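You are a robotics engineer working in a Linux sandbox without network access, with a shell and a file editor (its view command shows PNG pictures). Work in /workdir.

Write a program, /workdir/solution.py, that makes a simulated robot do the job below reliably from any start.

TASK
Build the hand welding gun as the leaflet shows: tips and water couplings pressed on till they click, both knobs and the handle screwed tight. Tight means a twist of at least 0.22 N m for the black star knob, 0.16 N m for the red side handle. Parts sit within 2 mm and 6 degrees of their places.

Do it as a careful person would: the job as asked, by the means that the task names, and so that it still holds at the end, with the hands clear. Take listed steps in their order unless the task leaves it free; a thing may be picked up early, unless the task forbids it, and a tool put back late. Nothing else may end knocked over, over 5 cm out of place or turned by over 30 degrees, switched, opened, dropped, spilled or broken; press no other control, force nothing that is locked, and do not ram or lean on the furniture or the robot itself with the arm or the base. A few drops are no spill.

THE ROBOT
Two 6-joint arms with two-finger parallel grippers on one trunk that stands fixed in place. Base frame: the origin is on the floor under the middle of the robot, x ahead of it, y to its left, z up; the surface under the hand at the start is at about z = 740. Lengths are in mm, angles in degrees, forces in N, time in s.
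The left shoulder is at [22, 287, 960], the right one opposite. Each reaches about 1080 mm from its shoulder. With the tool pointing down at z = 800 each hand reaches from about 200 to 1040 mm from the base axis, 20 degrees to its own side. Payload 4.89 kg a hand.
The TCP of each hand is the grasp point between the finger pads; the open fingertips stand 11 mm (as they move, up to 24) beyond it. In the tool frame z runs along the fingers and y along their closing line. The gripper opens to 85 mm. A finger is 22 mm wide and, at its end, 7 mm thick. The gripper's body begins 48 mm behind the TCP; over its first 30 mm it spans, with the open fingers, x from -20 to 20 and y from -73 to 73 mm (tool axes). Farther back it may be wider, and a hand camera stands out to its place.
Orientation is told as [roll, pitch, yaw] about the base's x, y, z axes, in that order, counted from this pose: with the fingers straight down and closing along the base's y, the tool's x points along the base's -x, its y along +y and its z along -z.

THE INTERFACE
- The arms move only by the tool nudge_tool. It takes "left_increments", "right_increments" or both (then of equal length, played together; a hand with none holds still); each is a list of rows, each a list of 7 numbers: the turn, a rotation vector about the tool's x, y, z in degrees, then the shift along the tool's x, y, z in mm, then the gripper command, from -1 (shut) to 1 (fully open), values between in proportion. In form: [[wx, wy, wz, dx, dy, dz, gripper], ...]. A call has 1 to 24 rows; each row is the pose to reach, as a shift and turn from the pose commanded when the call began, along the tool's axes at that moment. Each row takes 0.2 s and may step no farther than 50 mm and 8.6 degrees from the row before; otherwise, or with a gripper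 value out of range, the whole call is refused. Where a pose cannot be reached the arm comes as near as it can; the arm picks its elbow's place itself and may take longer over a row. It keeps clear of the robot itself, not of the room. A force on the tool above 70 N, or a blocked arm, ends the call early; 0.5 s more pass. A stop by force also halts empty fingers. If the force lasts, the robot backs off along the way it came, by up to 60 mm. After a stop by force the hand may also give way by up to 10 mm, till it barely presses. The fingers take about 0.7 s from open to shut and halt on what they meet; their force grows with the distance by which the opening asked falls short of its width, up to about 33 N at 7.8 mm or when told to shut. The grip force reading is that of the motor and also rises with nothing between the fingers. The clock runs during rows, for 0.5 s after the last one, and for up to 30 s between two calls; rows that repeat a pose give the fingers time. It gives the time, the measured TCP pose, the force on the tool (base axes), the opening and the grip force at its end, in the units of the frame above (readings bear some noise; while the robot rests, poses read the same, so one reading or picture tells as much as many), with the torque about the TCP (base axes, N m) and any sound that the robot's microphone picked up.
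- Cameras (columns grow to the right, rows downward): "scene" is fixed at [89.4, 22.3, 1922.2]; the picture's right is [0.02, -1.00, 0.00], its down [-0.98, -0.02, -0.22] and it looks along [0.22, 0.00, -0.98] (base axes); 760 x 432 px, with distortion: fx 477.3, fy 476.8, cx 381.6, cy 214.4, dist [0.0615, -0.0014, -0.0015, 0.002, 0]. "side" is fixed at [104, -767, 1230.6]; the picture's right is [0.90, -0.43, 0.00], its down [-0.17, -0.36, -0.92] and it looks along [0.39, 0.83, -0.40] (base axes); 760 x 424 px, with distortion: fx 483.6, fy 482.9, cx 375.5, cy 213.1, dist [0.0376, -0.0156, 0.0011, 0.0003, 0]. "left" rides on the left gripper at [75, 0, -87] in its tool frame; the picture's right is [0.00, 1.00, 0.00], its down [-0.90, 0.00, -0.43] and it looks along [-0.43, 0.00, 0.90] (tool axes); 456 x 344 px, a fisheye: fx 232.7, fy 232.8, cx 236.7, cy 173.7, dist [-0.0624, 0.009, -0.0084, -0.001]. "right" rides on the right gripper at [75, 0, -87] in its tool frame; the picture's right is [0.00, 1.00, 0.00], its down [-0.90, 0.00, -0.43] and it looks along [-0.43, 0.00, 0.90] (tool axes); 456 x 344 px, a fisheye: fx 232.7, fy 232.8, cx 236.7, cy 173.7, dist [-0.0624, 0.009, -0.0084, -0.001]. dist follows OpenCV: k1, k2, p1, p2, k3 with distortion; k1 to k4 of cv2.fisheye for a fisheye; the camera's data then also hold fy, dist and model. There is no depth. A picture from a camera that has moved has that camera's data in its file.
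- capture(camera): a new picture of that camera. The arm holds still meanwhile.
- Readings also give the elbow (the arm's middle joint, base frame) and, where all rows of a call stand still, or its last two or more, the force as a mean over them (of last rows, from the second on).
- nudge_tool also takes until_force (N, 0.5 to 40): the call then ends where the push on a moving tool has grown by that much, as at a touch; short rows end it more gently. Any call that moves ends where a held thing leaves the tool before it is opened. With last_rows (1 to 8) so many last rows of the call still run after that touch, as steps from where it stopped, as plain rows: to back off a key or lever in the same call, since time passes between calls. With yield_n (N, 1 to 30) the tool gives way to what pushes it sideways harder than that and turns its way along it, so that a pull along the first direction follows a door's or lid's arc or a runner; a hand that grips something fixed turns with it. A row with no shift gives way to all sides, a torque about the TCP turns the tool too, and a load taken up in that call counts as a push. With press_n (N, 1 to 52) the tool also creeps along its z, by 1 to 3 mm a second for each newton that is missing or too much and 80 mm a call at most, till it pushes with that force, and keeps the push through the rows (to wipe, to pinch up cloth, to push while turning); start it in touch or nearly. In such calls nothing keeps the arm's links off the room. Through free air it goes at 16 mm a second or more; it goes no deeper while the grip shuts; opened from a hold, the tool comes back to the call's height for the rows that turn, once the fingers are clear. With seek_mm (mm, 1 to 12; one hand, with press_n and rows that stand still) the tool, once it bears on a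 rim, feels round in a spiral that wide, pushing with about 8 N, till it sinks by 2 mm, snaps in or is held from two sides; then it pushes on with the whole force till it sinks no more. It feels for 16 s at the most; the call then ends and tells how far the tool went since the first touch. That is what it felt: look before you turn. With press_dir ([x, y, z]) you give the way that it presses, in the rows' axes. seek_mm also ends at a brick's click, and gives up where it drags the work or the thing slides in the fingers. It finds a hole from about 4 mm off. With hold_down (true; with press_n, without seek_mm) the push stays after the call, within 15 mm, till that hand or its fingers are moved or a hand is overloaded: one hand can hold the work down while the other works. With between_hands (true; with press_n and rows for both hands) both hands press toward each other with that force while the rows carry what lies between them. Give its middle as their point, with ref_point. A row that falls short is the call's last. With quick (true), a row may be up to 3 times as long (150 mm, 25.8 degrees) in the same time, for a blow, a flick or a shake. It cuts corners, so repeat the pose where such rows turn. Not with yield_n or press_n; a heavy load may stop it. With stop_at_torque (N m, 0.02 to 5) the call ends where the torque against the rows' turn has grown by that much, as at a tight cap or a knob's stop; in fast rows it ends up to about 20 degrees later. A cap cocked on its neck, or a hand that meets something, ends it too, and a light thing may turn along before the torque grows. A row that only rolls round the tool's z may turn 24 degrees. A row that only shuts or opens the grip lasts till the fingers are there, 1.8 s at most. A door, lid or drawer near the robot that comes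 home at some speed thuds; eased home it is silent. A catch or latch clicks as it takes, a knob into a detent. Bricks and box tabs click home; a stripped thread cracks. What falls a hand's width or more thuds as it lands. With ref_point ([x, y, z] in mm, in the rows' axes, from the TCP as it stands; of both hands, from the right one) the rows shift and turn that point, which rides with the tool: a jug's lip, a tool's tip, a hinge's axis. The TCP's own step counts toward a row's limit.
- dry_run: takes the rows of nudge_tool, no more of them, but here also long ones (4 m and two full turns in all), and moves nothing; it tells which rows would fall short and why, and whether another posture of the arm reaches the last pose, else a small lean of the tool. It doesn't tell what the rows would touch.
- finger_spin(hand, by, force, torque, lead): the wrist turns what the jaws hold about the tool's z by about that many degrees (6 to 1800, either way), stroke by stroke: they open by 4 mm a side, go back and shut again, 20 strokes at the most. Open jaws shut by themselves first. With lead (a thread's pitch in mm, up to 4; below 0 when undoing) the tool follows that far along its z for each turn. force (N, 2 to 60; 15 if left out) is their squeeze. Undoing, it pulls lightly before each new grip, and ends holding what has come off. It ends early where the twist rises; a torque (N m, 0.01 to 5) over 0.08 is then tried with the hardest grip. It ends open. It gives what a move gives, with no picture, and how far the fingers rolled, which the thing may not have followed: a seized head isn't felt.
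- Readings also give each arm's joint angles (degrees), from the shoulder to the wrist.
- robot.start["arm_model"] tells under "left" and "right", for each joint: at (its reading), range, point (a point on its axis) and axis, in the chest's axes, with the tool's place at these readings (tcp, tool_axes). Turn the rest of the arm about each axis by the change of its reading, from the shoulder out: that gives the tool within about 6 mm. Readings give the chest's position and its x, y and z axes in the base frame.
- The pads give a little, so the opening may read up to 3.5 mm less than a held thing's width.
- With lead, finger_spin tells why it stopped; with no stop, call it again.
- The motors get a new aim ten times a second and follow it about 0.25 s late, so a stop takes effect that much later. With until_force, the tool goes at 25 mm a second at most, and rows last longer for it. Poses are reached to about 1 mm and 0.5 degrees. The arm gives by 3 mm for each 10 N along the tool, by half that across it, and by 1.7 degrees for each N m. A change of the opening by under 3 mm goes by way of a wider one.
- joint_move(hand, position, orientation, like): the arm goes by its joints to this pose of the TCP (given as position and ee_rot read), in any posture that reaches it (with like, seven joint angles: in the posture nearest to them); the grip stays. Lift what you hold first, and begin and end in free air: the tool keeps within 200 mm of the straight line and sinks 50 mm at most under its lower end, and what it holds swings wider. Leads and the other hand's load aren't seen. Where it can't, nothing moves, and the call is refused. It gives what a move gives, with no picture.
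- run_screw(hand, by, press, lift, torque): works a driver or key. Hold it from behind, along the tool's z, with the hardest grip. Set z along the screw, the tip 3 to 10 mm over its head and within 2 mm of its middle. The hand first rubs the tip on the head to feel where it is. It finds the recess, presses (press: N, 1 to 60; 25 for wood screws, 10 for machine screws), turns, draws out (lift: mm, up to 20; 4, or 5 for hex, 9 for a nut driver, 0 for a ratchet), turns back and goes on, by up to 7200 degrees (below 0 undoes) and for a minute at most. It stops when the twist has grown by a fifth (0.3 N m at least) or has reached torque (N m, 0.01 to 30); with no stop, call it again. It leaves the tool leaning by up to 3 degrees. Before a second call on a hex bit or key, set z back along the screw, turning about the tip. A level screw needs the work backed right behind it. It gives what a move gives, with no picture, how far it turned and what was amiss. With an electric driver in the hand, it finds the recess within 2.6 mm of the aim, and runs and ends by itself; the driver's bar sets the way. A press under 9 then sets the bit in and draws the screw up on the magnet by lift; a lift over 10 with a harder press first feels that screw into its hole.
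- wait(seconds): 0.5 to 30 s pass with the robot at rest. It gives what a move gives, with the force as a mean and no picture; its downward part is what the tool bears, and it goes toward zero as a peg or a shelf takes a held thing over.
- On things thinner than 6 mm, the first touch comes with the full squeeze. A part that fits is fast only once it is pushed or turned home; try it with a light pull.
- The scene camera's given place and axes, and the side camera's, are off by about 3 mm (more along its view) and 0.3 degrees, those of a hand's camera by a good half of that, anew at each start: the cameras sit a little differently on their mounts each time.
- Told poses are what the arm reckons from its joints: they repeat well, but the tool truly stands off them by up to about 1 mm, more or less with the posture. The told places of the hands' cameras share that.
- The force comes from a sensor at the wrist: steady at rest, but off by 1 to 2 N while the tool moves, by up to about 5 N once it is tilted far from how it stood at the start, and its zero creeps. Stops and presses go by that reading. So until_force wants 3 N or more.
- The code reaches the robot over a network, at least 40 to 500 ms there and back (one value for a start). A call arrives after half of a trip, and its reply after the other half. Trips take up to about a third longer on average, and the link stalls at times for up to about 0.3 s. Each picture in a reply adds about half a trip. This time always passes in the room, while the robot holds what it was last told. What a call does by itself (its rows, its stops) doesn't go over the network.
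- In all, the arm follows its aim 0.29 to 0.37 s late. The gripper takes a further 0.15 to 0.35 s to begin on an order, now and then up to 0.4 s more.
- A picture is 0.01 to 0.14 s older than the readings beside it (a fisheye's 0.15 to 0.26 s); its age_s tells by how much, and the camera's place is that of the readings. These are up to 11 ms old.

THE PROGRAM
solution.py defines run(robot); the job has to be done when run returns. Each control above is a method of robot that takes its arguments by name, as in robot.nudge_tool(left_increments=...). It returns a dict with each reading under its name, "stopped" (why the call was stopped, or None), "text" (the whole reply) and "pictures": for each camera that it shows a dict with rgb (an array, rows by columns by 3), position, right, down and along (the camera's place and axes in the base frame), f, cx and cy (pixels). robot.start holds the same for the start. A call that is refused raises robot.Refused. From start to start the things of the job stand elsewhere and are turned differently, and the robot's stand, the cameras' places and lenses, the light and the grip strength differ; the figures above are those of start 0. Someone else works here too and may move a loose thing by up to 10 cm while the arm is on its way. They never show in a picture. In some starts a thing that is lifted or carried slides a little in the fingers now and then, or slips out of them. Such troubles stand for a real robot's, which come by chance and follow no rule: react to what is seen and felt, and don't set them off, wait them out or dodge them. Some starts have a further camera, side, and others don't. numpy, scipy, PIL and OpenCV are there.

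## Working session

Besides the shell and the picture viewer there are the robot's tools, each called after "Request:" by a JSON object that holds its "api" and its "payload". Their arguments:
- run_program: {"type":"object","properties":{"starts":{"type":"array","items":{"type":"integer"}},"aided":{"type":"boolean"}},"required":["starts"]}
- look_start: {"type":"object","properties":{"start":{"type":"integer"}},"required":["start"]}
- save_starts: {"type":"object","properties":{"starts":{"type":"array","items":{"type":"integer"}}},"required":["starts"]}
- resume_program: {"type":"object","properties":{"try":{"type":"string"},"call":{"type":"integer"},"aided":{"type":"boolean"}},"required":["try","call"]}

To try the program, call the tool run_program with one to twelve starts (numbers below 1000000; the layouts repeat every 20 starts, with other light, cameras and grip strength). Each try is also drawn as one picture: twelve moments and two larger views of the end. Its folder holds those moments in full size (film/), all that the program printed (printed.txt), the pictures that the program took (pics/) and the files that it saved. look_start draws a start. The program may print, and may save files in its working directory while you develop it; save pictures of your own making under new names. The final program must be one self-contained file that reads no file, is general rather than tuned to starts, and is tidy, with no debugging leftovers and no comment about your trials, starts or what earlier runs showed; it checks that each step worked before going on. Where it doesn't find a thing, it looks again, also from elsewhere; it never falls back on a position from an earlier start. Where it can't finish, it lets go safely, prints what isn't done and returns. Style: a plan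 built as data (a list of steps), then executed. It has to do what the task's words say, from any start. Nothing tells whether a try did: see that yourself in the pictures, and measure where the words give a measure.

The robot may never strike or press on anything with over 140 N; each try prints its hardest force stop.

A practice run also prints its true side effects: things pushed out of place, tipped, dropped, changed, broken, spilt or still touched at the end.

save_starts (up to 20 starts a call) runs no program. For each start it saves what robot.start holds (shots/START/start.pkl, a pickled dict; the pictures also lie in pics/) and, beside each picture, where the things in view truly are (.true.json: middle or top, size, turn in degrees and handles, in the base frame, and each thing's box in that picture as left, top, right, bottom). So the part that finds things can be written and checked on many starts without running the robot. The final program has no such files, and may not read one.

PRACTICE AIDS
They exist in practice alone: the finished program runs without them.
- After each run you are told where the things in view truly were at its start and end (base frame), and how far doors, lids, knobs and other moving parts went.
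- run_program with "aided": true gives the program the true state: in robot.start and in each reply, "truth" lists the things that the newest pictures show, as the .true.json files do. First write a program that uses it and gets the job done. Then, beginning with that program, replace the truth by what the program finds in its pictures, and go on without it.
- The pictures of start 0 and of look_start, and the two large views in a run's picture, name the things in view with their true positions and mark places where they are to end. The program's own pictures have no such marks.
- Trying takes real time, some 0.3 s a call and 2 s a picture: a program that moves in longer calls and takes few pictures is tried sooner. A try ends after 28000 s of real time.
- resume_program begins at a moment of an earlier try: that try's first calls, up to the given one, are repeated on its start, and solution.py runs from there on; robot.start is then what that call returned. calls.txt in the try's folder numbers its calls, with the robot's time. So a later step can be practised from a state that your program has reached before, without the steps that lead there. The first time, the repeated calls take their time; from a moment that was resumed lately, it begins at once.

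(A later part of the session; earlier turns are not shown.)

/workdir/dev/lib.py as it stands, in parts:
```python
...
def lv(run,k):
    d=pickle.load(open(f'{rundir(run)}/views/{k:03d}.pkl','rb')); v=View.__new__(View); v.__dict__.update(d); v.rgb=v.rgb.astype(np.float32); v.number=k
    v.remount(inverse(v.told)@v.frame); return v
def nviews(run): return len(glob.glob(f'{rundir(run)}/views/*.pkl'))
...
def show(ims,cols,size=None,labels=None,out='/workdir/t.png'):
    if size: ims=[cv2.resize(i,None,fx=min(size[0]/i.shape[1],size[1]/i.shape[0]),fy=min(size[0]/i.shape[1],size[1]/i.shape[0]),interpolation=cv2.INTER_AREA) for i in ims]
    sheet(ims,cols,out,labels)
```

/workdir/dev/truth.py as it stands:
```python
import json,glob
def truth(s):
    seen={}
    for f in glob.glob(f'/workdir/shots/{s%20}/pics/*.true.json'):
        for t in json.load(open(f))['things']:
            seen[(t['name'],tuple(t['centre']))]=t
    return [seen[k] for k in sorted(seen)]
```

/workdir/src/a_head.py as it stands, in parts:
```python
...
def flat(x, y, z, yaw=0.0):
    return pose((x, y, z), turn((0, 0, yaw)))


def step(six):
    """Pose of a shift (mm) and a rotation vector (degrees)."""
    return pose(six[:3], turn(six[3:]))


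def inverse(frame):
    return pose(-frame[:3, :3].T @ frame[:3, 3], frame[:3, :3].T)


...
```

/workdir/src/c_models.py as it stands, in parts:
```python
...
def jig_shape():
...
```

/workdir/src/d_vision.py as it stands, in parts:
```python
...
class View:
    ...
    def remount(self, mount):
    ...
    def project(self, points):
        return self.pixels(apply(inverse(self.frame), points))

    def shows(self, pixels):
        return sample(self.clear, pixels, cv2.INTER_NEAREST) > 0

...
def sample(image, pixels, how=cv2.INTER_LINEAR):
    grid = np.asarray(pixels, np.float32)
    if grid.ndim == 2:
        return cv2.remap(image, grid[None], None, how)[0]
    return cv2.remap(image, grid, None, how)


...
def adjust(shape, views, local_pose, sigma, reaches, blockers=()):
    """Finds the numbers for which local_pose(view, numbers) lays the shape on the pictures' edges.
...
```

View /workdir/t.png

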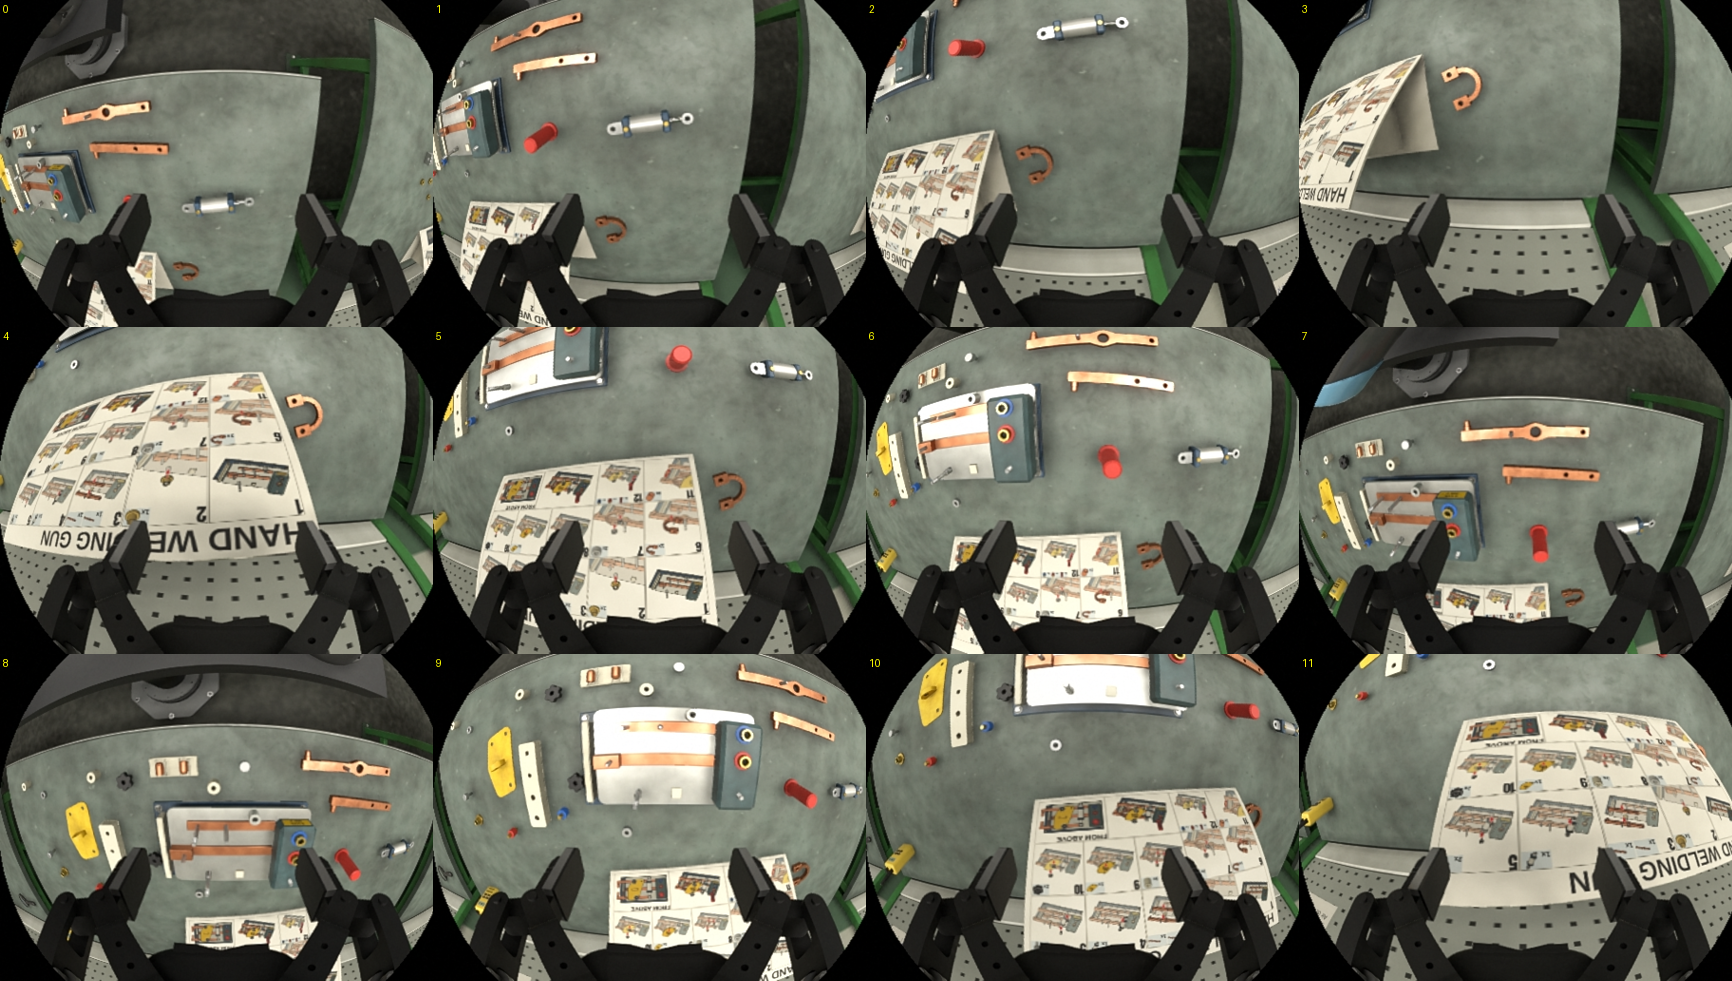

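Request:
{"api": "run_program", "payload": {"starts": [22,23,24,25,26,27,28,31,35,36,38,39], "aided": true}}

```text
start 22: the program ran to its end; ended at 158 s after 82 calls; force stops 0; side effects: none; picture: runs/009_start22/film.png
truly, at the start (base frame, mm): flanged bush middle [420.0, -229.0, 750.0], turned -44.0 degrees; short copper arm middle [481.0, 479.0, 748.0], turned -84.0 degrees; long copper arm middle [362.0, 518.0, 760.0], turned -91.0 degrees; air cylinder middle [546.0, 338.0, 759.0], turned -84.0 degrees; clevis pin middle [671.0, -51.0, 758.0], turned 83.0 degrees; clevis pin middle [321.0, 217.0, 758.0], turned -107.0 degrees; copper shunt middle [572.0, 479.0, 747.0], turned 86.0 degrees; steel collar middle [582.0, -171.0, 746.0], turned -95.0 degrees; steel collar middle [292.0, -1.0, 746.0], turned -80.0 degrees; nylon spacer middle [603.0, -30.0, 753.0], turned -6.0 degrees; nylon spacer middle [532.0, -25.0, 753.0], turned 72.0 degrees; nylon spacer middle [310.0, -67.0, 753.0], turned 78.0 degrees; yellow side plate middle [580.0, -288.0, 758.0], turned -51.0 degrees; copper gun tip middle [335.0, 81.0, 756.0], turned -90.0 degrees; copper gun tip middle [335.0, 37.0, 756.0], turned -90.0 degrees; black star knob middle [353.0, -239.0, 751.0], turned -84.0 degrees
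truly, at the end (base frame, mm): flanged bush middle [420.0, -229.0, 750.0], turned -44.0 degrees; short copper arm middle [481.0, 479.0, 748.0], turned -84.0 degrees; long copper arm middle [362.0, 518.0, 760.0], turned -91.0 degrees; air cylinder middle [546.0, 338.0, 759.0], turned -84.0 degrees; clevis pin middle [671.0, -51.0, 758.0], turned 83.0 degrees; clevis pin middle [321.0, 217.0, 758.0], turned -107.0 degrees; copper shunt middle [572.0, 479.0, 747.0], turned 86.0 degrees; steel collar middle [582.0, -171.0, 746.0], turned -95.0 degrees; steel collar middle [292.0, -1.0, 746.0], turned -80.0 degrees; nylon spacer middle [603.0, -30.0, 753.0], turned -6.0 degrees; nylon spacer middle [532.0, -25.0, 753.0], turned 72.0 degrees; nylon spacer middle [310.0, -67.0, 753.0], turned 78.0 degrees; yellow side plate middle [580.0, -288.0, 758.0], turned -51.0 degrees; copper gun tip middle [335.0, 81.0, 756.0], turned -90.0 degrees; copper gun tip middle [335.0, 37.0, 756.0], turned -90.0 degrees; black star knob middle [353.0, -239.0, 751.0], turned -84.0 degrees

start 23: the program ran to its end; ended at 146 s after 84 calls; force stops 0; side effects: none; picture: runs/009_start23/film.png
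truly, at the start (base frame, mm): flanged bush middle [573.0, -235.0, 750.0], turned 27.0 degrees; short copper arm middle [431.0, 537.0, 748.0], turned -92.0 degrees; long copper arm middle [343.0, 628.0, 760.0], turned -106.0 degrees; air cylinder middle [626.0, 420.0, 759.0], turned 179.0 degrees; clevis pin middle [662.0, 90.0, 758.0], turned 88.0 degrees; clevis pin middle [300.0, 331.0, 758.0], turned 158.0 degrees; copper shunt middle [761.0, 577.0, 747.0], turned 75.0 degrees; steel collar middle [466.0, 63.0, 746.0], turned -140.0 degrees; steel collar middle [515.0, 79.0, 746.0], turned 138.0 degrees; nylon spacer middle [654.0, 307.0, 753.0], turned 147.0 degrees; nylon spacer middle [442.0, -197.0, 753.0], turned 98.0 degrees; nylon spacer middle [319.0, -237.0, 753.0], turned 151.0 degrees; yellow side plate middle [506.0, -89.0, 758.0], turned -117.0 degrees; copper gun tip middle [335.0, 182.0, 756.0], turned -90.0 degrees; copper gun tip middle [334.0, 138.0, 756.0], turned -90.0 degrees; black star knob middle [299.0, -56.0, 751.0], turned -108.0 degrees
truly, at the end (base frame, mm): flanged bush middle [573.0, -235.0, 750.0], turned 27.0 degrees; short copper arm middle [431.0, 537.0, 748.0], turned -92.0 degrees; long copper arm middle [343.0, 628.0, 760.0], turned -106.0 degrees; air cylinder middle [626.0, 420.0, 759.0], turned 179.0 degrees; clevis pin middle [662.0, 90.0, 758.0], turned 88.0 degrees; clevis pin middle [300.0, 331.0, 758.0], turned 158.0 degrees; copper shunt middle [761.0, 577.0, 747.0], turned 75.0 degrees; steel collar middle [466.0, 63.0, 746.0], turned -140.0 degrees; steel collar middle [515.0, 79.0, 746.0], turned 138.0 degrees; nylon spacer middle [654.0, 307.0, 753.0], turned 147.0 degrees; nylon spacer middle [442.0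, -197.0, 753.0], turned 98.0 degrees; nylon spacer middle [319.0, -237.0, 753.0], turned 151.0 degrees; yellow side plate middle [506.0, -89.0, 758.0], turned -117.0 degrees; copper gun tip middle [335.0, 182.0, 756.0], turned -90.0 degrees; copper gun tip middle [334.0, 138.0, 756.0], turned -90.0 degrees; black star knob middle [299.0, -56.0, 751.0], turned -108.0 degrees

start 24: the program ran to its end; ended at 162 s after 82 calls; force stops 0; side effects: none; picture: runs/009_start24/film.png
truly, at the start (base frame, mm): flanged bush middle [565.0, 60.0, 750.0], turned 36.0 degrees; short copper arm middle [360.0, 482.0, 748.0], turned -88.0 degrees; long copper arm middle [288.0, 410.0, 760.0], turned -84.0 degrees; air cylinder middle [596.0, 580.0, 759.0], turned 13.0 degrees; clevis pin middle [343.0, -35.0, 758.0], turned -173.0 degrees; clevis pin middle [297.0, 13.0, 758.0], turned -78.0 degrees; copper shunt middle [472.0, 436.0, 747.0], turned -126.0 degrees; steel collar middle [621.0, -87.0, 746.0], turned 144.0 degrees; steel collar middle [323.0, -163.0, 746.0], turned 101.0 degrees; nylon spacer middle [356.0, -119.0, 753.0], turned 24.0 degrees; nylon spacer middle [542.0, 8.0, 753.0], turned -110.0 degrees; nylon spacer middle [620.0, 33.0, 753.0], turned -68.0 degrees; yellow side plate middle [553.0, -240.0, 758.0], turned 84.0 degrees; copper gun tip middle [285.0, 131.0, 756.0], turned -90.0 degrees; copper gun tip middle [285.0, 87.0, 756.0], turned -90.0 degrees; black star knob middle [277.0, -269.0, 751.0], turned -133.0 degrees
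truly, at the end (base frame, mm): flanged bush middle [565.0, 60.0, 750.0], turned 36.0 degrees; short copper arm middle [360.0, 482.0, 748.0], turned -88.0 degrees; long copper arm middle [288.0, 410.0, 760.0], turned -84.0 degrees; air cylinder middle [596.0, 580.0, 759.0], turned 13.0 degrees; clevis pin middle [343.0, -35.0, 758.0], turned -173.0 degrees; clevis pin middle [297.0, 13.0, 758.0], turned -78.0 degrees; copper shunt middle [472.0, 436.0, 747.0], turned -126.0 degrees; steel collar middle [621.0, -87.0, 746.0], turned 144.0 degrees; steel collar middle [323.0, -163.0, 746.0], turned 101.0 degrees; nylon spacer middle [356.0, -119.0, 753.0], turned 24.0 degrees; nylon spacer middle [542.0, 8.0, 753.0], turned -110.0 degrees; nylon spacer middle [620.0, 33.0, 753.0], turned -68.0 degrees; yellow side plate middle [553.0, -240.0, 758.0], turned 84.0 degrees; copper gun tip middle [285.0, 131.0, 756.0], turned -90.0 degrees; copper gun tip middle [285.0, 87.0, 756.0], turned -90.0 degrees; black star knob middle [277.0, -269.0, 751.0], turned -133.0 degrees

start 25: the program ran to its end; ended at 151 s after 82 calls; force stops 0; side effects: none; picture: runs/009_start25/film.png
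truly, at the start (base frame, mm): flanged bush middle [587.0, -405.0, 750.0], turned 42.0 degrees; short copper arm middle [524.0, 424.0, 748.0], turned -68.0 degrees; long copper arm middle [383.0, 353.0, 760.0], turned -85.0 degrees; air cylinder middle [630.0, 366.0, 759.0], turned 171.0 degrees; clevis pin middle [459.0, -104.0, 758.0], turned 8.0 degrees; clevis pin middle [504.0, -89.0, 758.0], turned -166.0 degrees; copper shunt middle [771.0, 508.0, 747.0], turned -47.0 degrees; steel collar middle [483.0, -425.0, 746.0], turned -53.0 degrees; steel collar middle [382.0, -85.0, 746.0], turned 56.0 degrees; nylon spacer middle [424.0, -368.0, 753.0], turned 51.0 degrees; nylon spacer middle [740.0, -230.0, 753.0], turned 127.0 degrees; nylon spacer middle [665.0, -4.0, 753.0], turned 13.0 degrees; yellow side plate middle [535.0, -297.0, 758.0], turned -86.0 degrees; copper gun tip middle [385.0, 32.0, 756.0], turned -90.0 degrees; copper gun tip middle [385.0, -12.0, 756.0], turned -90.0 degrees; black star knob middle [392.0, -173.0, 751.0], turned 38.0 degrees
truly, at the end (base frame, mm): flanged bush middle [587.0, -405.0, 750.0], turned 42.0 degrees; short copper arm middle [524.0, 424.0, 748.0], turned -68.0 degrees; long copper arm middle [383.0, 353.0, 760.0], turned -85.0 degrees; air cylinder middle [630.0, 366.0, 759.0], turned 171.0 degrees; clevis pin middle [459.0, -104.0, 758.0], turned 8.0 degrees; clevis pin middle [504.0, -89.0, 758.0], turned -166.0 degrees; copper shunt middle [771.0, 508.0, 747.0], turned -47.0 degrees; steel collar middle [483.0, -425.0, 746.0], turned -53.0 degrees; steel collar middle [382.0, -85.0, 746.0], turned 56.0 degrees; nylon spacer middle [424.0, -368.0, 753.0], turned 51.0 degrees; nylon spacer middle [740.0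, -230.0, 753.0], turned 127.0 degrees; nylon spacer middle [665.0, -4.0, 753.0], turned 13.0 degrees; yellow side plate middle [535.0, -297.0, 758.0], turned -86.0 degrees; copper gun tip middle [385.0, 32.0, 756.0], turned -90.0 degrees; copper gun tip middle [385.0, -12.0, 756.0], turned -90.0 degrees; black star knob middle [392.0, -173.0, 751.0], turned 38.0 degrees

start 26: the program ran to its end; ended at 145 s after 82 calls; force stops 0; side effects: none; picture: runs/009_start26/film.png
truly, at the start (base frame, mm): flanged bush middle [289.0, -260.0, 750.0], turned 6.0 degrees; short copper arm middle [389.0, 450.0, 748.0], turned -91.0 degrees; long copper arm middle [297.0, 477.0, 760.0], turned -86.0 degrees; air cylinder middle [478.0, 474.0, 759.0], turned 151.0 degrees; clevis pin middle [360.0, -217.0, 758.0], turned 143.0 degrees; clevis pin middle [582.0, -88.0, 758.0], turned 52.0 degrees; copper shunt middle [654.0, 447.0, 747.0], turned -167.0 degrees; steel collar middle [442.0, -73.0, 746.0], turned -15.0 degrees; steel collar middle [313.0, 232.0, 746.0], turned 122.0 degrees; nylon spacer middle [641.0, -132.0, 753.0], turned -163.0 degrees; nylon spacer middle [493.0, -77.0, 753.0], turned 31.0 degrees; nylon spacer middle [310.0, -199.0, 753.0], turned 11.0 degrees; yellow side plate middle [475.0, -273.0, 758.0], turned -90.0 degrees; copper gun tip middle [285.0, 31.0, 756.0], turned -90.0 degrees; copper gun tip middle [285.0, -13.0, 756.0], turned -90.0 degrees; black star knob middle [443.0, -401.0, 751.0], turned -38.0 degrees
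truly, at the end (base frame, mm): flanged bush middle [289.0, -260.0, 750.0], turned 6.0 degrees; short copper arm middle [389.0, 450.0, 748.0], turned -91.0 degrees; long copper arm middle [297.0, 477.0, 760.0], turned -86.0 degrees; air cylinder middle [478.0, 474.0, 759.0], turned 151.0 degrees; clevis pin middle [360.0, -217.0, 758.0], turned 143.0 degrees; clevis pin middle [582.0, -88.0, 758.0], turned 52.0 degrees; copper shunt middle [654.0, 447.0, 747.0], turned -167.0 degrees; steel collar middle [442.0, -73.0, 746.0], turned -15.0 degrees; steel collar middle [313.0, 232.0, 746.0], turned 122.0 degrees; nylon spacer middle [641.0, -132.0, 753.0], turned -163.0 degrees; nylon spacer middle [493.0, -77.0, 753.0], turned 31.0 degrees; nylon spacer middle [310.0, -199.0, 753.0], turned 11.0 degrees; yellow side plate middle [475.0, -273.0, 758.0], turned -90.0 degrees; copper gun tip middle [285.0, 31.0, 756.0], turned -90.0 degrees; copper gun tip middle [285.0, -13.0, 756.0], turned -90.0 degrees; black star knob middle [443.0, -401.0, 751.0], turned -38.0 degrees

start 27: the program ran to its end; ended at 130 s after 84 calls; force stops 0; side effects: none; picture: runs/009_start27/film.png
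truly, at the start (base frame, mm): flanged bush middle [335.0, -81.0, 750.0], turned -65.0 degrees; short copper arm middle [418.0, 564.0, 748.0], turned -91.0 degrees; long copper arm middle [333.0, 464.0, 760.0], turned -91.0 degrees; air cylinder middle [472.0, 541.0, 759.0], turned -180.0 degrees; clevis pin middle [622.0, 128.0, 758.0], turned -15.0 degrees; clevis pin middle [686.0, 188.0, 758.0], turned 121.0 degrees; copper shunt middle [618.0, 473.0, 747.0], turned -134.0 degrees; steel collar middle [307.0, 263.0, 746.0], turned 43.0 degrees; steel collar middle [386.0, -272.0, 746.0], turned 127.0 degrees; nylon spacer middle [359.0, -27.0, 753.0], turned 58.0 degrees; nylon spacer middle [643.0, 87.0, 753.0], turned -42.0 degrees; nylon spacer middle [353.0, 78.0, 753.0], turned 37.0 degrees; yellow side plate middle [710.0, -153.0, 758.0], turned 124.0 degrees; copper gun tip middle [335.0, 181.0, 756.0], turned -90.0 degrees; copper gun tip middle [335.0, 137.0, 756.0], turned -90.0 degrees; black star knob middle [457.0, -178.0, 751.0], turned -25.0 degrees
truly, at the end (base frame, mm): flanged bush middle [335.0, -81.0, 750.0], turned -65.0 degrees; short copper arm middle [418.0, 564.0, 748.0], turned -91.0 degrees; long copper arm middle [333.0, 464.0, 760.0], turned -91.0 degrees; air cylinder middle [472.0, 541.0, 759.0], turned -180.0 degrees; clevis pin middle [622.0, 128.0, 758.0], turned -15.0 degrees; clevis pin middle [686.0, 188.0, 758.0], turned 121.0 degrees; copper shunt middle [618.0, 473.0, 747.0], turned -134.0 degrees; steel collar middle [307.0, 263.0, 746.0], turned 43.0 degrees; steel collar middle [386.0, -272.0, 746.0], turned 127.0 degrees; nylon spacer middle [359.0, -27.0, 753.0], turned 58.0 degrees; nylon spacer middle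 [643.0, 87.0, 753.0], turned -42.0 degrees; nylon spacer middle [353.0, 78.0, 753.0], turned 37.0 degrees; yellow side plate middle [710.0, -153.0, 758.0], turned 124.0 degrees; copper gun tip middle [335.0, 181.0, 756.0], turned -90.0 degrees; copper gun tip middle [335.0, 137.0, 756.0], turned -90.0 degrees; black star knob middle [457.0, -178.0, 751.0], turned -25.0 degrees

start 28: the program ran to its end; ended at 148 s after 84 calls; force stops 0; side effects: none; picture: runs/009_start28/film.png
truly, at the start (base frame, mm): flanged bush middle [399.0, 70.0, 750.0], turned 111.0 degrees; short copper arm middle [419.0, 574.0, 748.0], turned -76.0 degrees; long copper arm middle [335.0, 513.0, 760.0], turned -92.0 degrees; air cylinder middle [548.0, 532.0, 759.0], turned -178.0 degrees; clevis pin middle [608.0, 186.0, 758.0], turned 81.0 degrees; clevis pin middle [321.0, 54.0, 758.0], turned -155.0 degrees; copper shunt middle [654.0, 626.0, 747.0], turned -173.0 degrees; steel collar middle [375.0, 347.0, 746.0], turned 177.0 degrees; steel collar middle [375.0, -205.0, 746.0], turned 2.0 degrees; nylon spacer middle [273.0, 26.0, 753.0], turned 179.0 degrees; nylon spacer middle [480.0, 77.0, 753.0], turned -75.0 degrees; nylon spacer middle [380.0, -123.0, 753.0], turned -103.0 degrees; yellow side plate middle [527.0, -124.0, 758.0], turned 97.0 degrees; copper gun tip middle [335.0, 182.0, 756.0], turned -90.0 degrees; copper gun tip middle [334.0, 138.0, 756.0], turned -90.0 degrees; black star knob middle [388.0, -65.0, 751.0], turned -98.0 degrees
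truly, at the end (base frame, mm): flanged bush middle [399.0, 70.0, 750.0], turned 111.0 degrees; short copper arm middle [419.0, 574.0, 748.0], turned -76.0 degrees; long copper arm middle [335.0, 513.0, 760.0], turned -92.0 degrees; air cylinder middle [548.0, 532.0, 759.0], turned -178.0 degrees; clevis pin middle [608.0, 186.0, 758.0], turned 81.0 degrees; clevis pin middle [321.0, 54.0, 758.0], turned -155.0 degrees; copper shunt middle [654.0, 626.0, 747.0], turned -173.0 degrees; steel collar middle [375.0, 347.0, 746.0], turned 177.0 degrees; steel collar middle [375.0, -205.0, 746.0], turned 2.0 degrees; nylon spacer middle [273.0, 26.0, 753.0], turned 179.0 degrees; nylon spacer middle [480.0, 77.0, 753.0], turned -75.0 degrees; nylon spacer middle [380.0, -123.0, 753.0], turned -103.0 degrees; yellow side plate middle [527.0, -124.0, 758.0], turned 97.0 degrees; copper gun tip middle [335.0, 182.0, 756.0], turned -90.0 degrees; copper gun tip middle [334.0, 138.0, 756.0], turned -90.0 degrees; black star knob middle [388.0, -65.0, 751.0], turned -98.0 degrees

start 31: the program ran to its end; ended at 149 s after 84 calls; force stops 0; side effects: none; picture: runs/009_start31/film.png
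truly, at the start (base frame, mm): flanged bush middle [411.0, 65.0, 750.0], turned 31.0 degrees; short copper arm middle [478.0, 552.0, 748.0], turned -71.0 degrees; long copper arm middle [329.0, 563.0, 760.0], turned -102.0 degrees; air cylinder middle [327.0, 332.0, 759.0], turned -45.0 degrees; clevis pin middle [485.0, -64.0, 758.0], turned 101.0 degrees; clevis pin middle [360.0, 91.0, 758.0], turned 18.0 degrees; copper shunt middle [636.0, 621.0, 747.0], turned 15.0 degrees; steel collar middle [555.0, 73.0, 746.0], turned 25.0 degrees; steel collar middle [514.0, 61.0, 746.0], turned 177.0 degrees; nylon spacer middle [340.0, 37.0, 753.0], turned -118.0 degrees; nylon spacer middle [362.0, -109.0, 753.0], turned 135.0 degrees; nylon spacer middle [703.0, -20.0, 753.0], turned -54.0 degrees; yellow side plate middle [507.0, -236.0, 758.0], turned 150.0 degrees; copper gun tip middle [335.0, 181.0, 756.0], turned -90.0 degrees; copper gun tip middle [335.0, 137.0, 756.0], turned -90.0 degrees; black star knob middle [580.0, -96.0, 751.0], turned -127.0 degrees
truly, at the end (base frame, mm): flanged bush middle [411.0, 65.0, 750.0], turned 31.0 degrees; short copper arm middle [478.0, 552.0, 748.0], turned -71.0 degrees; long copper arm middle [329.0, 563.0, 760.0], turned -102.0 degrees; air cylinder middle [327.0, 332.0, 759.0], turned -45.0 degrees; clevis pin middle [485.0, -64.0, 758.0], turned 101.0 degrees; clevis pin middle [360.0, 91.0, 758.0], turned 18.0 degrees; copper shunt middle [636.0, 621.0, 747.0], turned 15.0 degrees; steel collar middle [555.0, 73.0, 746.0], turned 25.0 degrees; steel collar middle [514.0, 61.0, 746.0], turned 177.0 degrees; nylon spacer middle [340.0, 37.0, 753.0], turned -118.0 degrees; nylon spacer middle [362.0, -109.0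, 753.0], turned 135.0 degrees; nylon spacer middle [703.0, -20.0, 753.0], turned -54.0 degrees; yellow side plate middle [507.0, -236.0, 758.0], turned 150.0 degrees; copper gun tip middle [335.0, 181.0, 756.0], turned -90.0 degrees; copper gun tip middle [335.0, 137.0, 756.0], turned -90.0 degrees; black star knob middle [580.0, -96.0, 751.0], turned -127.0 degrees

start 35: the program crashed; ended at 74 s after 52 calls; force stops 0; side effects: none; picture: runs/009_start35/film.png
truly, at the start (base frame, mm): flanged bush middle [655.0, -263.0, 750.0], turned -16.0 degrees; short copper arm middle [667.0, 617.0, 748.0], turned -114.0 degrees; long copper arm middle [567.0, 595.0, 760.0], turned -93.0 degrees; air cylinder middle [785.0, 661.0, 759.0], turned 153.0 degrees; clevis pin middle [605.0, -292.0, 758.0], turned -26.0 degrees; clevis pin middle [589.0, 204.0, 758.0], turned 77.0 degrees; copper shunt middle [918.0, 516.0, 747.0], turned 119.0 degrees; steel collar middle [609.0, -6.0, 746.0], turned -31.0 degrees; steel collar middle [546.0, 280.0, 746.0], turned 125.0 degrees; nylon spacer middle [810.0, 82.0, 753.0], turned -107.0 degrees; nylon spacer middle [857.0, -87.0, 753.0], turned 16.0 degrees; nylon spacer middle [628.0, -214.0, 753.0], turned -18.0 degrees; yellow side plate middle [754.0, -207.0, 758.0], turned -9.0 degrees; copper gun tip middle [535.0, 181.0, 756.0], turned -90.0 degrees; copper gun tip middle [535.0, 137.0, 756.0], turned -90.0 degrees; black star knob middle [783.0, -60.0, 751.0], turned -178.0 degrees
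truly, at the end (base frame, mm): flanged bush middle [655.0, -263.0, 750.0], turned -16.0 degrees; short copper arm middle [667.0, 617.0, 748.0], turned -114.0 degrees; long copper arm middle [567.0, 595.0, 760.0], turned -93.0 degrees; air cylinder middle [785.0, 661.0, 759.0], turned 153.0 degrees; clevis pin middle [605.0, -292.0, 758.0], turned -26.0 degrees; clevis pin middle [589.0, 204.0, 758.0], turned 77.0 degrees; copper shunt middle [918.0, 516.0, 747.0], turned 119.0 degrees; steel collar middle [609.0, -6.0, 746.0], turned -31.0 degrees; steel collar middle [546.0, 280.0, 746.0], turned 125.0 degrees; nylon spacer middle [810.0, 82.0, 753.0], turned -107.0 degrees; nylon spacer middle [857.0, -87.0, 753.0], turned 16.0 degrees; nylon spacer middle [628.0, -214.0, 753.0], turned -18.0 degrees; yellow side plate middle [754.0, -207.0, 758.0], turned -9.0 degrees; copper gun tip middle [535.0, 181.0, 756.0], turned -90.0 degrees; copper gun tip middle [535.0, 137.0, 756.0], turned -90.0 degrees; black star knob middle [783.0, -60.0, 751.0], turned -178.0 degrees
Traceback (most recent call last):
  File "solution.py", line 684, in run
    a=arms[side]; a.move(hand_at((G[0,3]-55,G[1,3]+55,1050)))
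                  ~~~~~~^^^^^^^^^^^^^^^^^^^^^^^^^^^^^^^^^^^^^
  File "solution.py", line 619, in move
    self.play(self.way_to(target, stride=stride) + [target], opening, **options)
    ~~~~~~~~~^^^^^^^^^^^^^^^^^^^^^^^^^^^^^^^^^^^^^^^^^^^^^^^^^^^^^^^^^^^^^^^^^^^
  File "solution.py", line 610, in play
    self._take(self.robot.nudge_tool(**{self.side + "_increments": rows}, **options))
               ~~~~~~~~~~~~~~~~~~~~~^^^^^^^^^^^^^^^^^^^^^^^^^^^^^^^^^^^^^^^^^^^^^^^^
Refused: row 1 steps farther than a row can; nothing moved

start 36: the program ran to its end; ended at 147 s after 84 calls; force stops 0; side effects: none; picture: runs/009_start36/film.png
truly, at the start (base frame, mm): flanged bush middle [489.0, -270.0, 750.0], turned 28.0 degrees; short copper arm middle [448.0, 611.0, 748.0], turned -118.0 degrees; long copper arm middle [312.0, 566.0, 760.0], turned -89.0 degrees; air cylinder middle [287.0, 350.0, 759.0], turned -180.0 degrees; clevis pin middle [694.0, -47.0, 758.0], turned 165.0 degrees; clevis pin middle [522.0, 67.0, 758.0], turned -40.0 degrees; copper shunt middle [636.0, 512.0, 747.0], turned -87.0 degrees; steel collar middle [259.0, -84.0, 746.0], turned -59.0 degrees; steel collar middle [224.0, 146.0, 746.0], turned -79.0 degrees; nylon spacer middle [324.0, 232.0, 753.0], turned -39.0 degrees; nylon spacer middle [573.0, 160.0, 753.0], turned 145.0 degrees; nylon spacer middle [565.0, 60.0, 753.0], turned -151.0 degrees; yellow side plate middle [482.0, -176.0, 758.0], turned 89.0 degrees; copper gun tip middle [285.0, 181.0, 756.0], turned -90.0 degrees; copper gun tip middle [285.0, 137.0, 756.0], turned -90.0 degrees; black star knob middle [468.0, 84.0, 751.0], turned -85.0 degrees
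truly, at the end (base frame, mm): flanged bush middle [489.0, -270.0, 750.0], turned 28.0 degrees; short copper arm middle [448.0, 611.0, 748.0], turned -118.0 degrees; long copper arm middle [312.0, 566.0, 760.0], turned -89.0 degrees; air cylinder middle [287.0, 350.0, 759.0], turned -180.0 degrees; clevis pin middle [694.0, -47.0, 758.0], turned 165.0 degrees; clevis pin middle [522.0, 67.0, 758.0], turned -40.0 degrees; copper shunt middle [636.0, 512.0, 747.0], turned -87.0 degrees; steel collar middle [259.0, -84.0, 746.0], turned -59.0 degrees; steel collar middle [224.0, 146.0, 746.0], turned -79.0 degrees; nylon spacer middle [324.0, 232.0, 753.0], turned -39.0 degrees; nylon spacer middle [573.0, 160.0, 753.0], turned 145.0 degrees; nylon spacer middle [565.0, 60.0, 753.0], turned -151.0 degrees; yellow side plate middle [482.0, -176.0, 758.0], turned 89.0 degrees; copper gun tip middle [285.0, 181.0, 756.0], turned -90.0 degrees; copper gun tip middle [285.0, 137.0, 756.0], turned -90.0 degrees; black star knob middle [468.0, 84.0, 751.0], turned -85.0 degrees

start 38: the program ran to its end; ended at 142 s after 84 calls; force stops 0; side effects: none; picture: runs/009_start38/film.png
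truly, at the start (base frame, mm): flanged bush middle [490.0, -114.0, 750.0], turned 45.0 degrees; short copper arm middle [360.0, 610.0, 748.0], turned -96.0 degrees; long copper arm middle [265.0, 559.0, 760.0], turned -86.0 degrees; air cylinder middle [525.0, 508.0, 759.0], turned 33.0 degrees; clevis pin middle [571.0, 76.0, 758.0], turned 20.0 degrees; clevis pin middle [526.0, 79.0, 758.0], turned 95.0 degrees; copper shunt middle [582.0, 697.0, 747.0], turned 75.0 degrees; steel collar middle [269.0, -110.0, 746.0], turned -80.0 degrees; steel collar middle [402.0, -106.0, 746.0], turned 20.0 degrees; nylon spacer middle [647.0, -62.0, 753.0], turned -121.0 degrees; nylon spacer middle [314.0, -182.0, 753.0], turned -66.0 degrees; nylon spacer middle [257.0, -38.0, 753.0], turned 137.0 degrees; yellow side plate middle [450.0, -246.0, 758.0], turned 153.0 degrees; copper gun tip middle [285.0, 181.0, 756.0], turned -90.0 degrees; copper gun tip middle [285.0, 137.0, 756.0], turned -90.0 degrees; black star knob middle [340.0, 22.0, 751.0], turned -93.0 degrees
truly, at the end (base frame, mm): flanged bush middle [490.0, -114.0, 750.0], turned 45.0 degrees; short copper arm middle [360.0, 610.0, 748.0], turned -96.0 degrees; long copper arm middle [265.0, 559.0, 760.0], turned -86.0 degrees; air cylinder middle [525.0, 508.0, 759.0], turned 33.0 degrees; clevis pin middle [571.0, 76.0, 758.0], turned 20.0 degrees; clevis pin middle [526.0, 79.0, 758.0], turned 95.0 degrees; copper shunt middle [582.0, 697.0, 747.0], turned 75.0 degrees; steel collar middle [269.0, -110.0, 746.0], turned -80.0 degrees; steel collar middle [402.0, -106.0, 746.0], turned 20.0 degrees; nylon spacer middle [647.0, -62.0, 753.0], turned -121.0 degrees; nylon spacer middle [314.0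, -182.0, 753.0], turned -66.0 degrees; nylon spacer middle [257.0, -38.0, 753.0], turned 137.0 degrees; yellow side plate middle [450.0, -246.0, 758.0], turned 153.0 degrees; copper gun tip middle [285.0, 181.0, 756.0], turned -90.0 degrees; copper gun tip middle [285.0, 137.0, 756.0], turned -90.0 degrees; black star knob middle [340.0, 22.0, 751.0], turned -93.0 degrees

start 39: the program ran to its end; ended at 130 s after 82 calls; force stops 0; side effects: none; picture: runs/009_start39/film.png
truly, at the start (base frame, mm): flanged bush middle [688.0, -41.0, 750.0], turned -157.0 degrees; short copper arm middle [375.0, 532.0, 748.0], turned -72.0 degrees; long copper arm middle [267.0, 436.0, 760.0], turned -97.0 degrees; air cylinder middle [466.0, 556.0, 759.0], turned -176.0 degrees; clevis pin middle [616.0, 11.0, 758.0], turned 161.0 degrees; clevis pin middle [573.0, 255.0, 758.0], turned -76.0 degrees; copper shunt middle [641.0, 600.0, 747.0], turned 69.0 degrees; steel collar middle [429.0, 31.0, 746.0], turned -149.0 degrees; steel collar middle [255.0, 195.0, 746.0], turned 112.0 degrees; nylon spacer middle [608.0, -78.0, 753.0], turned -96.0 degrees; nylon spacer middle [594.0, 60.0, 753.0], turned 92.0 degrees; nylon spacer middle [446.0, -169.0, 753.0], turned -172.0 degrees; yellow side plate middle [443.0, -328.0, 758.0], turned -46.0 degrees; copper gun tip middle [285.0, 131.0, 756.0], turned -90.0 degrees; copper gun tip middle [285.0, 87.0, 756.0], turned -90.0 degrees; black star knob middle [318.0, -28.0, 751.0], turned 29.0 degrees
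truly, at the end (base frame, mm): flanged bush middle [688.0, -41.0, 750.0], turned -157.0 degrees; short copper arm middle [375.0, 532.0, 748.0], turned -72.0 degrees; long copper arm middle [267.0, 436.0, 760.0], turned -97.0 degrees; air cylinder middle [466.0, 556.0, 759.0], turned -176.0 degrees; clevis pin middle [616.0, 11.0, 758.0], turned 161.0 degrees; clevis pin middle [573.0, 255.0, 758.0], turned -76.0 degrees; copper shunt middle [641.0, 600.0, 747.0], turned 69.0 degrees; steel collar middle [429.0, 31.0, 746.0], turned -149.0 degrees; steel collar middle [255.0, 195.0, 746.0], turned 112.0 degrees; nylon spacer middle [608.0, -78.0, 753.0], turned -96.0 degrees; nylon spacer middle [594.0, 60.0, 753.0], turned 92.0 degrees; nylon spacer middle [446.0, -169.0, 753.0], turned -172.0 degrees; yellow side plate middle [443.0, -328.0, 758.0], turned -46.0 degrees; copper gun tip middle [285.0, 131.0, 756.0], turned -90.0 degrees; copper gun tip middle [285.0, 87.0, 756.0], turned -90.0 degrees; black star knob middle [318.0, -28.0, 751.0], turned 29.0 degrees
```

```bash
cd /workdir && cat > dev/data.py <<'EOF'
from lib import *
import os
RUNS={s:(f'8:{s}' if s<22 else f'9:{s}') for s in (20,21,22,23,24,25,26,27,28,31,35,36,38,39)}
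def load(s):
    V=[lv(RUNS[s],k) for k in range(nviews(RUNS[s]))]
    return [v for v in V if v.tool[2,3]>1000],[v for v in V if v.tool[2,3]<=1000]
def trueG(s):
    m=np.mean([t['centre'] for t in truth(s) if 'tip' in t['name']],0); return flat(m[0]+210.5,m[1]+61,740,-90)
def calibrated(s):
    hi,lo=load(s); jig=jig_shape(); G=trueG(s); out={}
    for side in ('left','right'):
        vs=[v for v in lo if v.side==side]
        if len(vs)<3: continue
        n,sup=adjust(jig,vs,lambda v,n: inverse(v.told@step(n[:6]))@G@step(n[6:]),(2,2,2,.2,.2,.2,5,5,1,0,0,3),(6,5,4,3,2,1.5,1.5))
        out[side]=(n,sup)
        for v in hi+lo:
            if v.side==side: v.remount(step(n[:6]))
    return hi,lo,out
if __name__=='__main__':
    ims=[]
    for s in RUNS:
        hi,lo,out=calibrated(s)
        for side in ('left','right'):
            med=np.array([np.median(v.rgb[40:190,130:330].reshape(-1,3),0) for v in hi if v.side==side])
            print(s,side[0],np.median(med,0),med[:,1].astype(int),*(out[side] if side in out else ()))
EOF
python3 dev/data.py | sed 's/\[ */[/g; s/  */ /g' | cut -c1-170
```

```text
20 l [105.5 116.5 109. ] [135 118 119 112 119 108 113 116 113 117 114 203] [0.15 -0.13 -2.33 -0.07 0.11 0.25 -0.26 -1.12 0.99 0. 0. -0.09] 0.7950091689354158
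20 r [106. 119. 114.] [125 119 138 111 116 131 131 109 125 106 94] [-0.02 -0.94 3.2 -0.04 -0.01 -0.1 0.3 0.92 -0.11 0. 0. 0.05] 0.7828287643926144
21 l [127. 133. 118.5] [134 132 124 126 202 135 138 119 124 146 120 158] [1.23 2.03 1.34 0.07 0.04 0.07 1.57 0.18 0.06 0. 0. -0.13] 0.7835696317233027
21 r [116. 122. 108.] [114 122 120 128 140 144 128 74 123 115 102] [0.69 0.33 0.41 0.11 -0.06 -0. 0.66 0.08 0.45 0. 0. 0.14] 0.7817082307110124
22 l [128.5 128. 116. ] [124 143 123 126 116 129 127 130 125 143 145 189] [1.59 0.8 0.31 -0.16 0.01 0.29 0. -0.27 0.34 0. 0. 0.07] 0.8030024780166446
22 r [119. 126. 119.] [122 134 138 122 134 147 126 78 137 105 99] [1.26 -0.49 -0.58 -0.01 -0.19 0.11 1.81 0.19 0.29 0. 0. 0.01] 0.7952250590349772
23 l [125.5 129. 117.5] [127 129 114 131 113 130 129 121 117 133 134 191] [1.63 1.23 -0.97 0.16 0.06 -0.01 -0.32 -0.07 -0.1 0. 0. 0.07] 0.8068138512864981
23 r [107. 114. 104.] [110 134 133 113 134 128 132 75 114 110 99] [1.24 1.15 -1.51 -0.07 0.25 -0.28 -0.1 -0.63 0.07 0. 0. 0.17] 0.7786147001045199
24 l [99. 105.5 95.5] [115 102 102 96 95 105 109 106 103 109 120 161] [-0.34 0.45 3.13 0.03 0.33 0.17 -0.36 0.18 0.6 0. 0. -0.02] 0.8137071956748755
24 r [111. 119. 105.] [112 119 128 119 124 121 110 123 118 105 104] [-0.06 0.09 0.42 -0.03 0.13 0.18 0.44 -1.49 0.14 0. 0. -0.14] 0.7976213251706096
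25 l [96.5 104. 105.5] [53 113 99 97 110 103 114 98 88 112 105 110] [1.16 -1.63 -0.65 0.03 0.28 -0.22 0.96 -1.1 0.53 0. 0. 0.19] 0.7974478720915039
25 r [110. 121. 119.] [103 130 116 107 121 128 127 59 125 123 120] [0.66 -0.43 -1.84 -0.13 0.04 -0.22 0.18 0.14 -0.55 0. 0. 0.06] 0.7125242550162358
26 l [138. 146. 130.] [161 141 146 123 137 139 149 151 155 142 146 224] [0.75 1.94 -1.1 -0.12 0.26 -0.06 0.31 -0.26 -0.07 0. 0. 0.05] 0.7858450011361388
26 r [164. 175. 159.] [175 183 198 145 160 179 180 179 170 165 153] [0.89 1.83 1.97 -0.17 -0.12 0.02 2.23 -1.39 0.21 0. 0. -0.25] 0.7355019806388916
27 l [132. 140. 134.5] [142 139 133 145 134 155 141 127 130 148 139 205] [-0.17 -1.21 1.15 0.05 0.31 -0.14 0.26 -1.17 0.08 0. 0. 0.1 ] 0.8088532297393259
27 r [121. 135. 127.] [138 145 130 143 135 150 151 86 126 131 107] [0.56 1.39 -0.69 0.13 0.16 -0.08 0.36 1.01 -0.41 0. 0. -0.03] 0.7863366261597725
28 l [101.5 107. 94. ] [113 110 106 103 105 107 107 102 102 119 110 165] [1.03 -0.76 3.1 0.01 0.12 -0.01 -0.92 -0.88 0.65 0. 0. 0.11] 0.7814013016785513
28 r [90. 99. 88.] [94 101 107 83 101 116 99 61 99 97 85] [0.36 -0.08 0.62 0.11 0.08 -0.28 0.22 0.21 0.47 0. 0. 0.01] 0.7304471319357388
31 l [104.5 116. 104.5] [121 117 114 115 96 120 109 100 117 114 117 202] [0.05 -0.86 0.14 0.07 -0.02 -0.11 0.1 -0.06 0.3 0. 0. 0.08] 0.810171879090983
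31 r [108. 117. 105.] [121 109 120 121 118 129 117 75 114 106 98] [1.78 1.45 0.35 -0.17 0.02 -0.01 -0.97 -0.95 0.6 0. 0. -0.03] 0.8091864160342997
35 l [120.5 128. 118.5] [53 140 127 129 134 131 118 57 55 125 137 132]
35 r [111. 124. 116.] [60 128 129 126 133 133 66 62 78 124 120]
36 l [107.5 106.5 90.5] [116 113 101 99 82 94 104 112 101 109 123 164] [1.09 -0.91 0.38 -0.2 0.14 -0.19 0.45 -1.38 0.5 0. 0. -0.01] 0.7275450847944605
36 r [104. 98. 81.] [96 107 98 89 103 108 104 91 98 95 81] [2.16 1.71 2.77 -0.1 -0.19 0.31 0.24 -0.81 0.07 0. 0. -0.26] 0.7352556164362504
38 l [135.5 142. 133. ] [131 127 134 127 213 142 143 142 148 140 147 181] [0.11 -0.36 -1.14 -0.05 0.21 -0.06 -1.64 0.18 0.37 0. 0. 0.12] 0.7711314108820749
38 r [142. 162. 156.] [159 170 162 165 170 170 176 154 145 152 128] [0.76 0.44 3.39 0.06 0.07 0.18 0.38 -1.06 0.3 0. 0. -0.03] 0.7882100753101536
39 l [100. 113.5 109.5] [119 108 105 100 107 119 110 107 119 117 131 173] [0.92 1.65 0.46 -0.14 -0.02 -0.03 0.89 -0.25 0.03 0. 0. -0.1 ] 0.8010394431328558
39 r [105. 115. 105.] [118 116 115 115 111 129 140 114 125 112 103] [-0.67 0.28 -1.06 -0.05 -0.1 -0.13 -0.76 -0.71 0.59 0. 0. -0.08] 0.7717794517761002
```

```bash
cd /workdir && cat > dev/t2.py <<'EOF'
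from data import *
def mosaic(views,z,res=1.0,x0=180,x1=780,y0=-380,y1=720):
    X,Y=np.meshgrid(np.arange(x1,x0,-res),np.arange(y1,y0,-res),indexing='ij'); P=np.stack([X,Y,0*X+740+z],-1)
    S=0;W=1e-9
    for v in views:
        px=v.project(P); d=v.eye-P; c=d[...,2]/np.linalg.norm(d,axis=-1)
        w=v.shows(px)*np.clip(c-0.7,0,1)**2*(387/d[...,2])**2
        S=S+sample(v.rgb/v.bench,px)*w[...,None]; W=W+w
    return S/W[...,None]
def balance(hi,lo):
    for side in ('left','right'):
        m=np.median([np.median(v.rgb[40:190,130:330].reshape(-1,3),0) for v in hi if v.side==side],0)
        for v in hi+lo:
            if v.side==side: v.bench=m.astype(np.float32)
if __name__=='__main__':
    ims=[]
    for s in (36,26):
        hi,lo,out=calibrated(s); balance(hi,lo)
        ims.append((mosaic(hi,24,0.75)*110).clip(0,255).astype(np.uint8))
    show(ims,1)
EOF
python3 dev/t2.py
```

```text
(no output)
```

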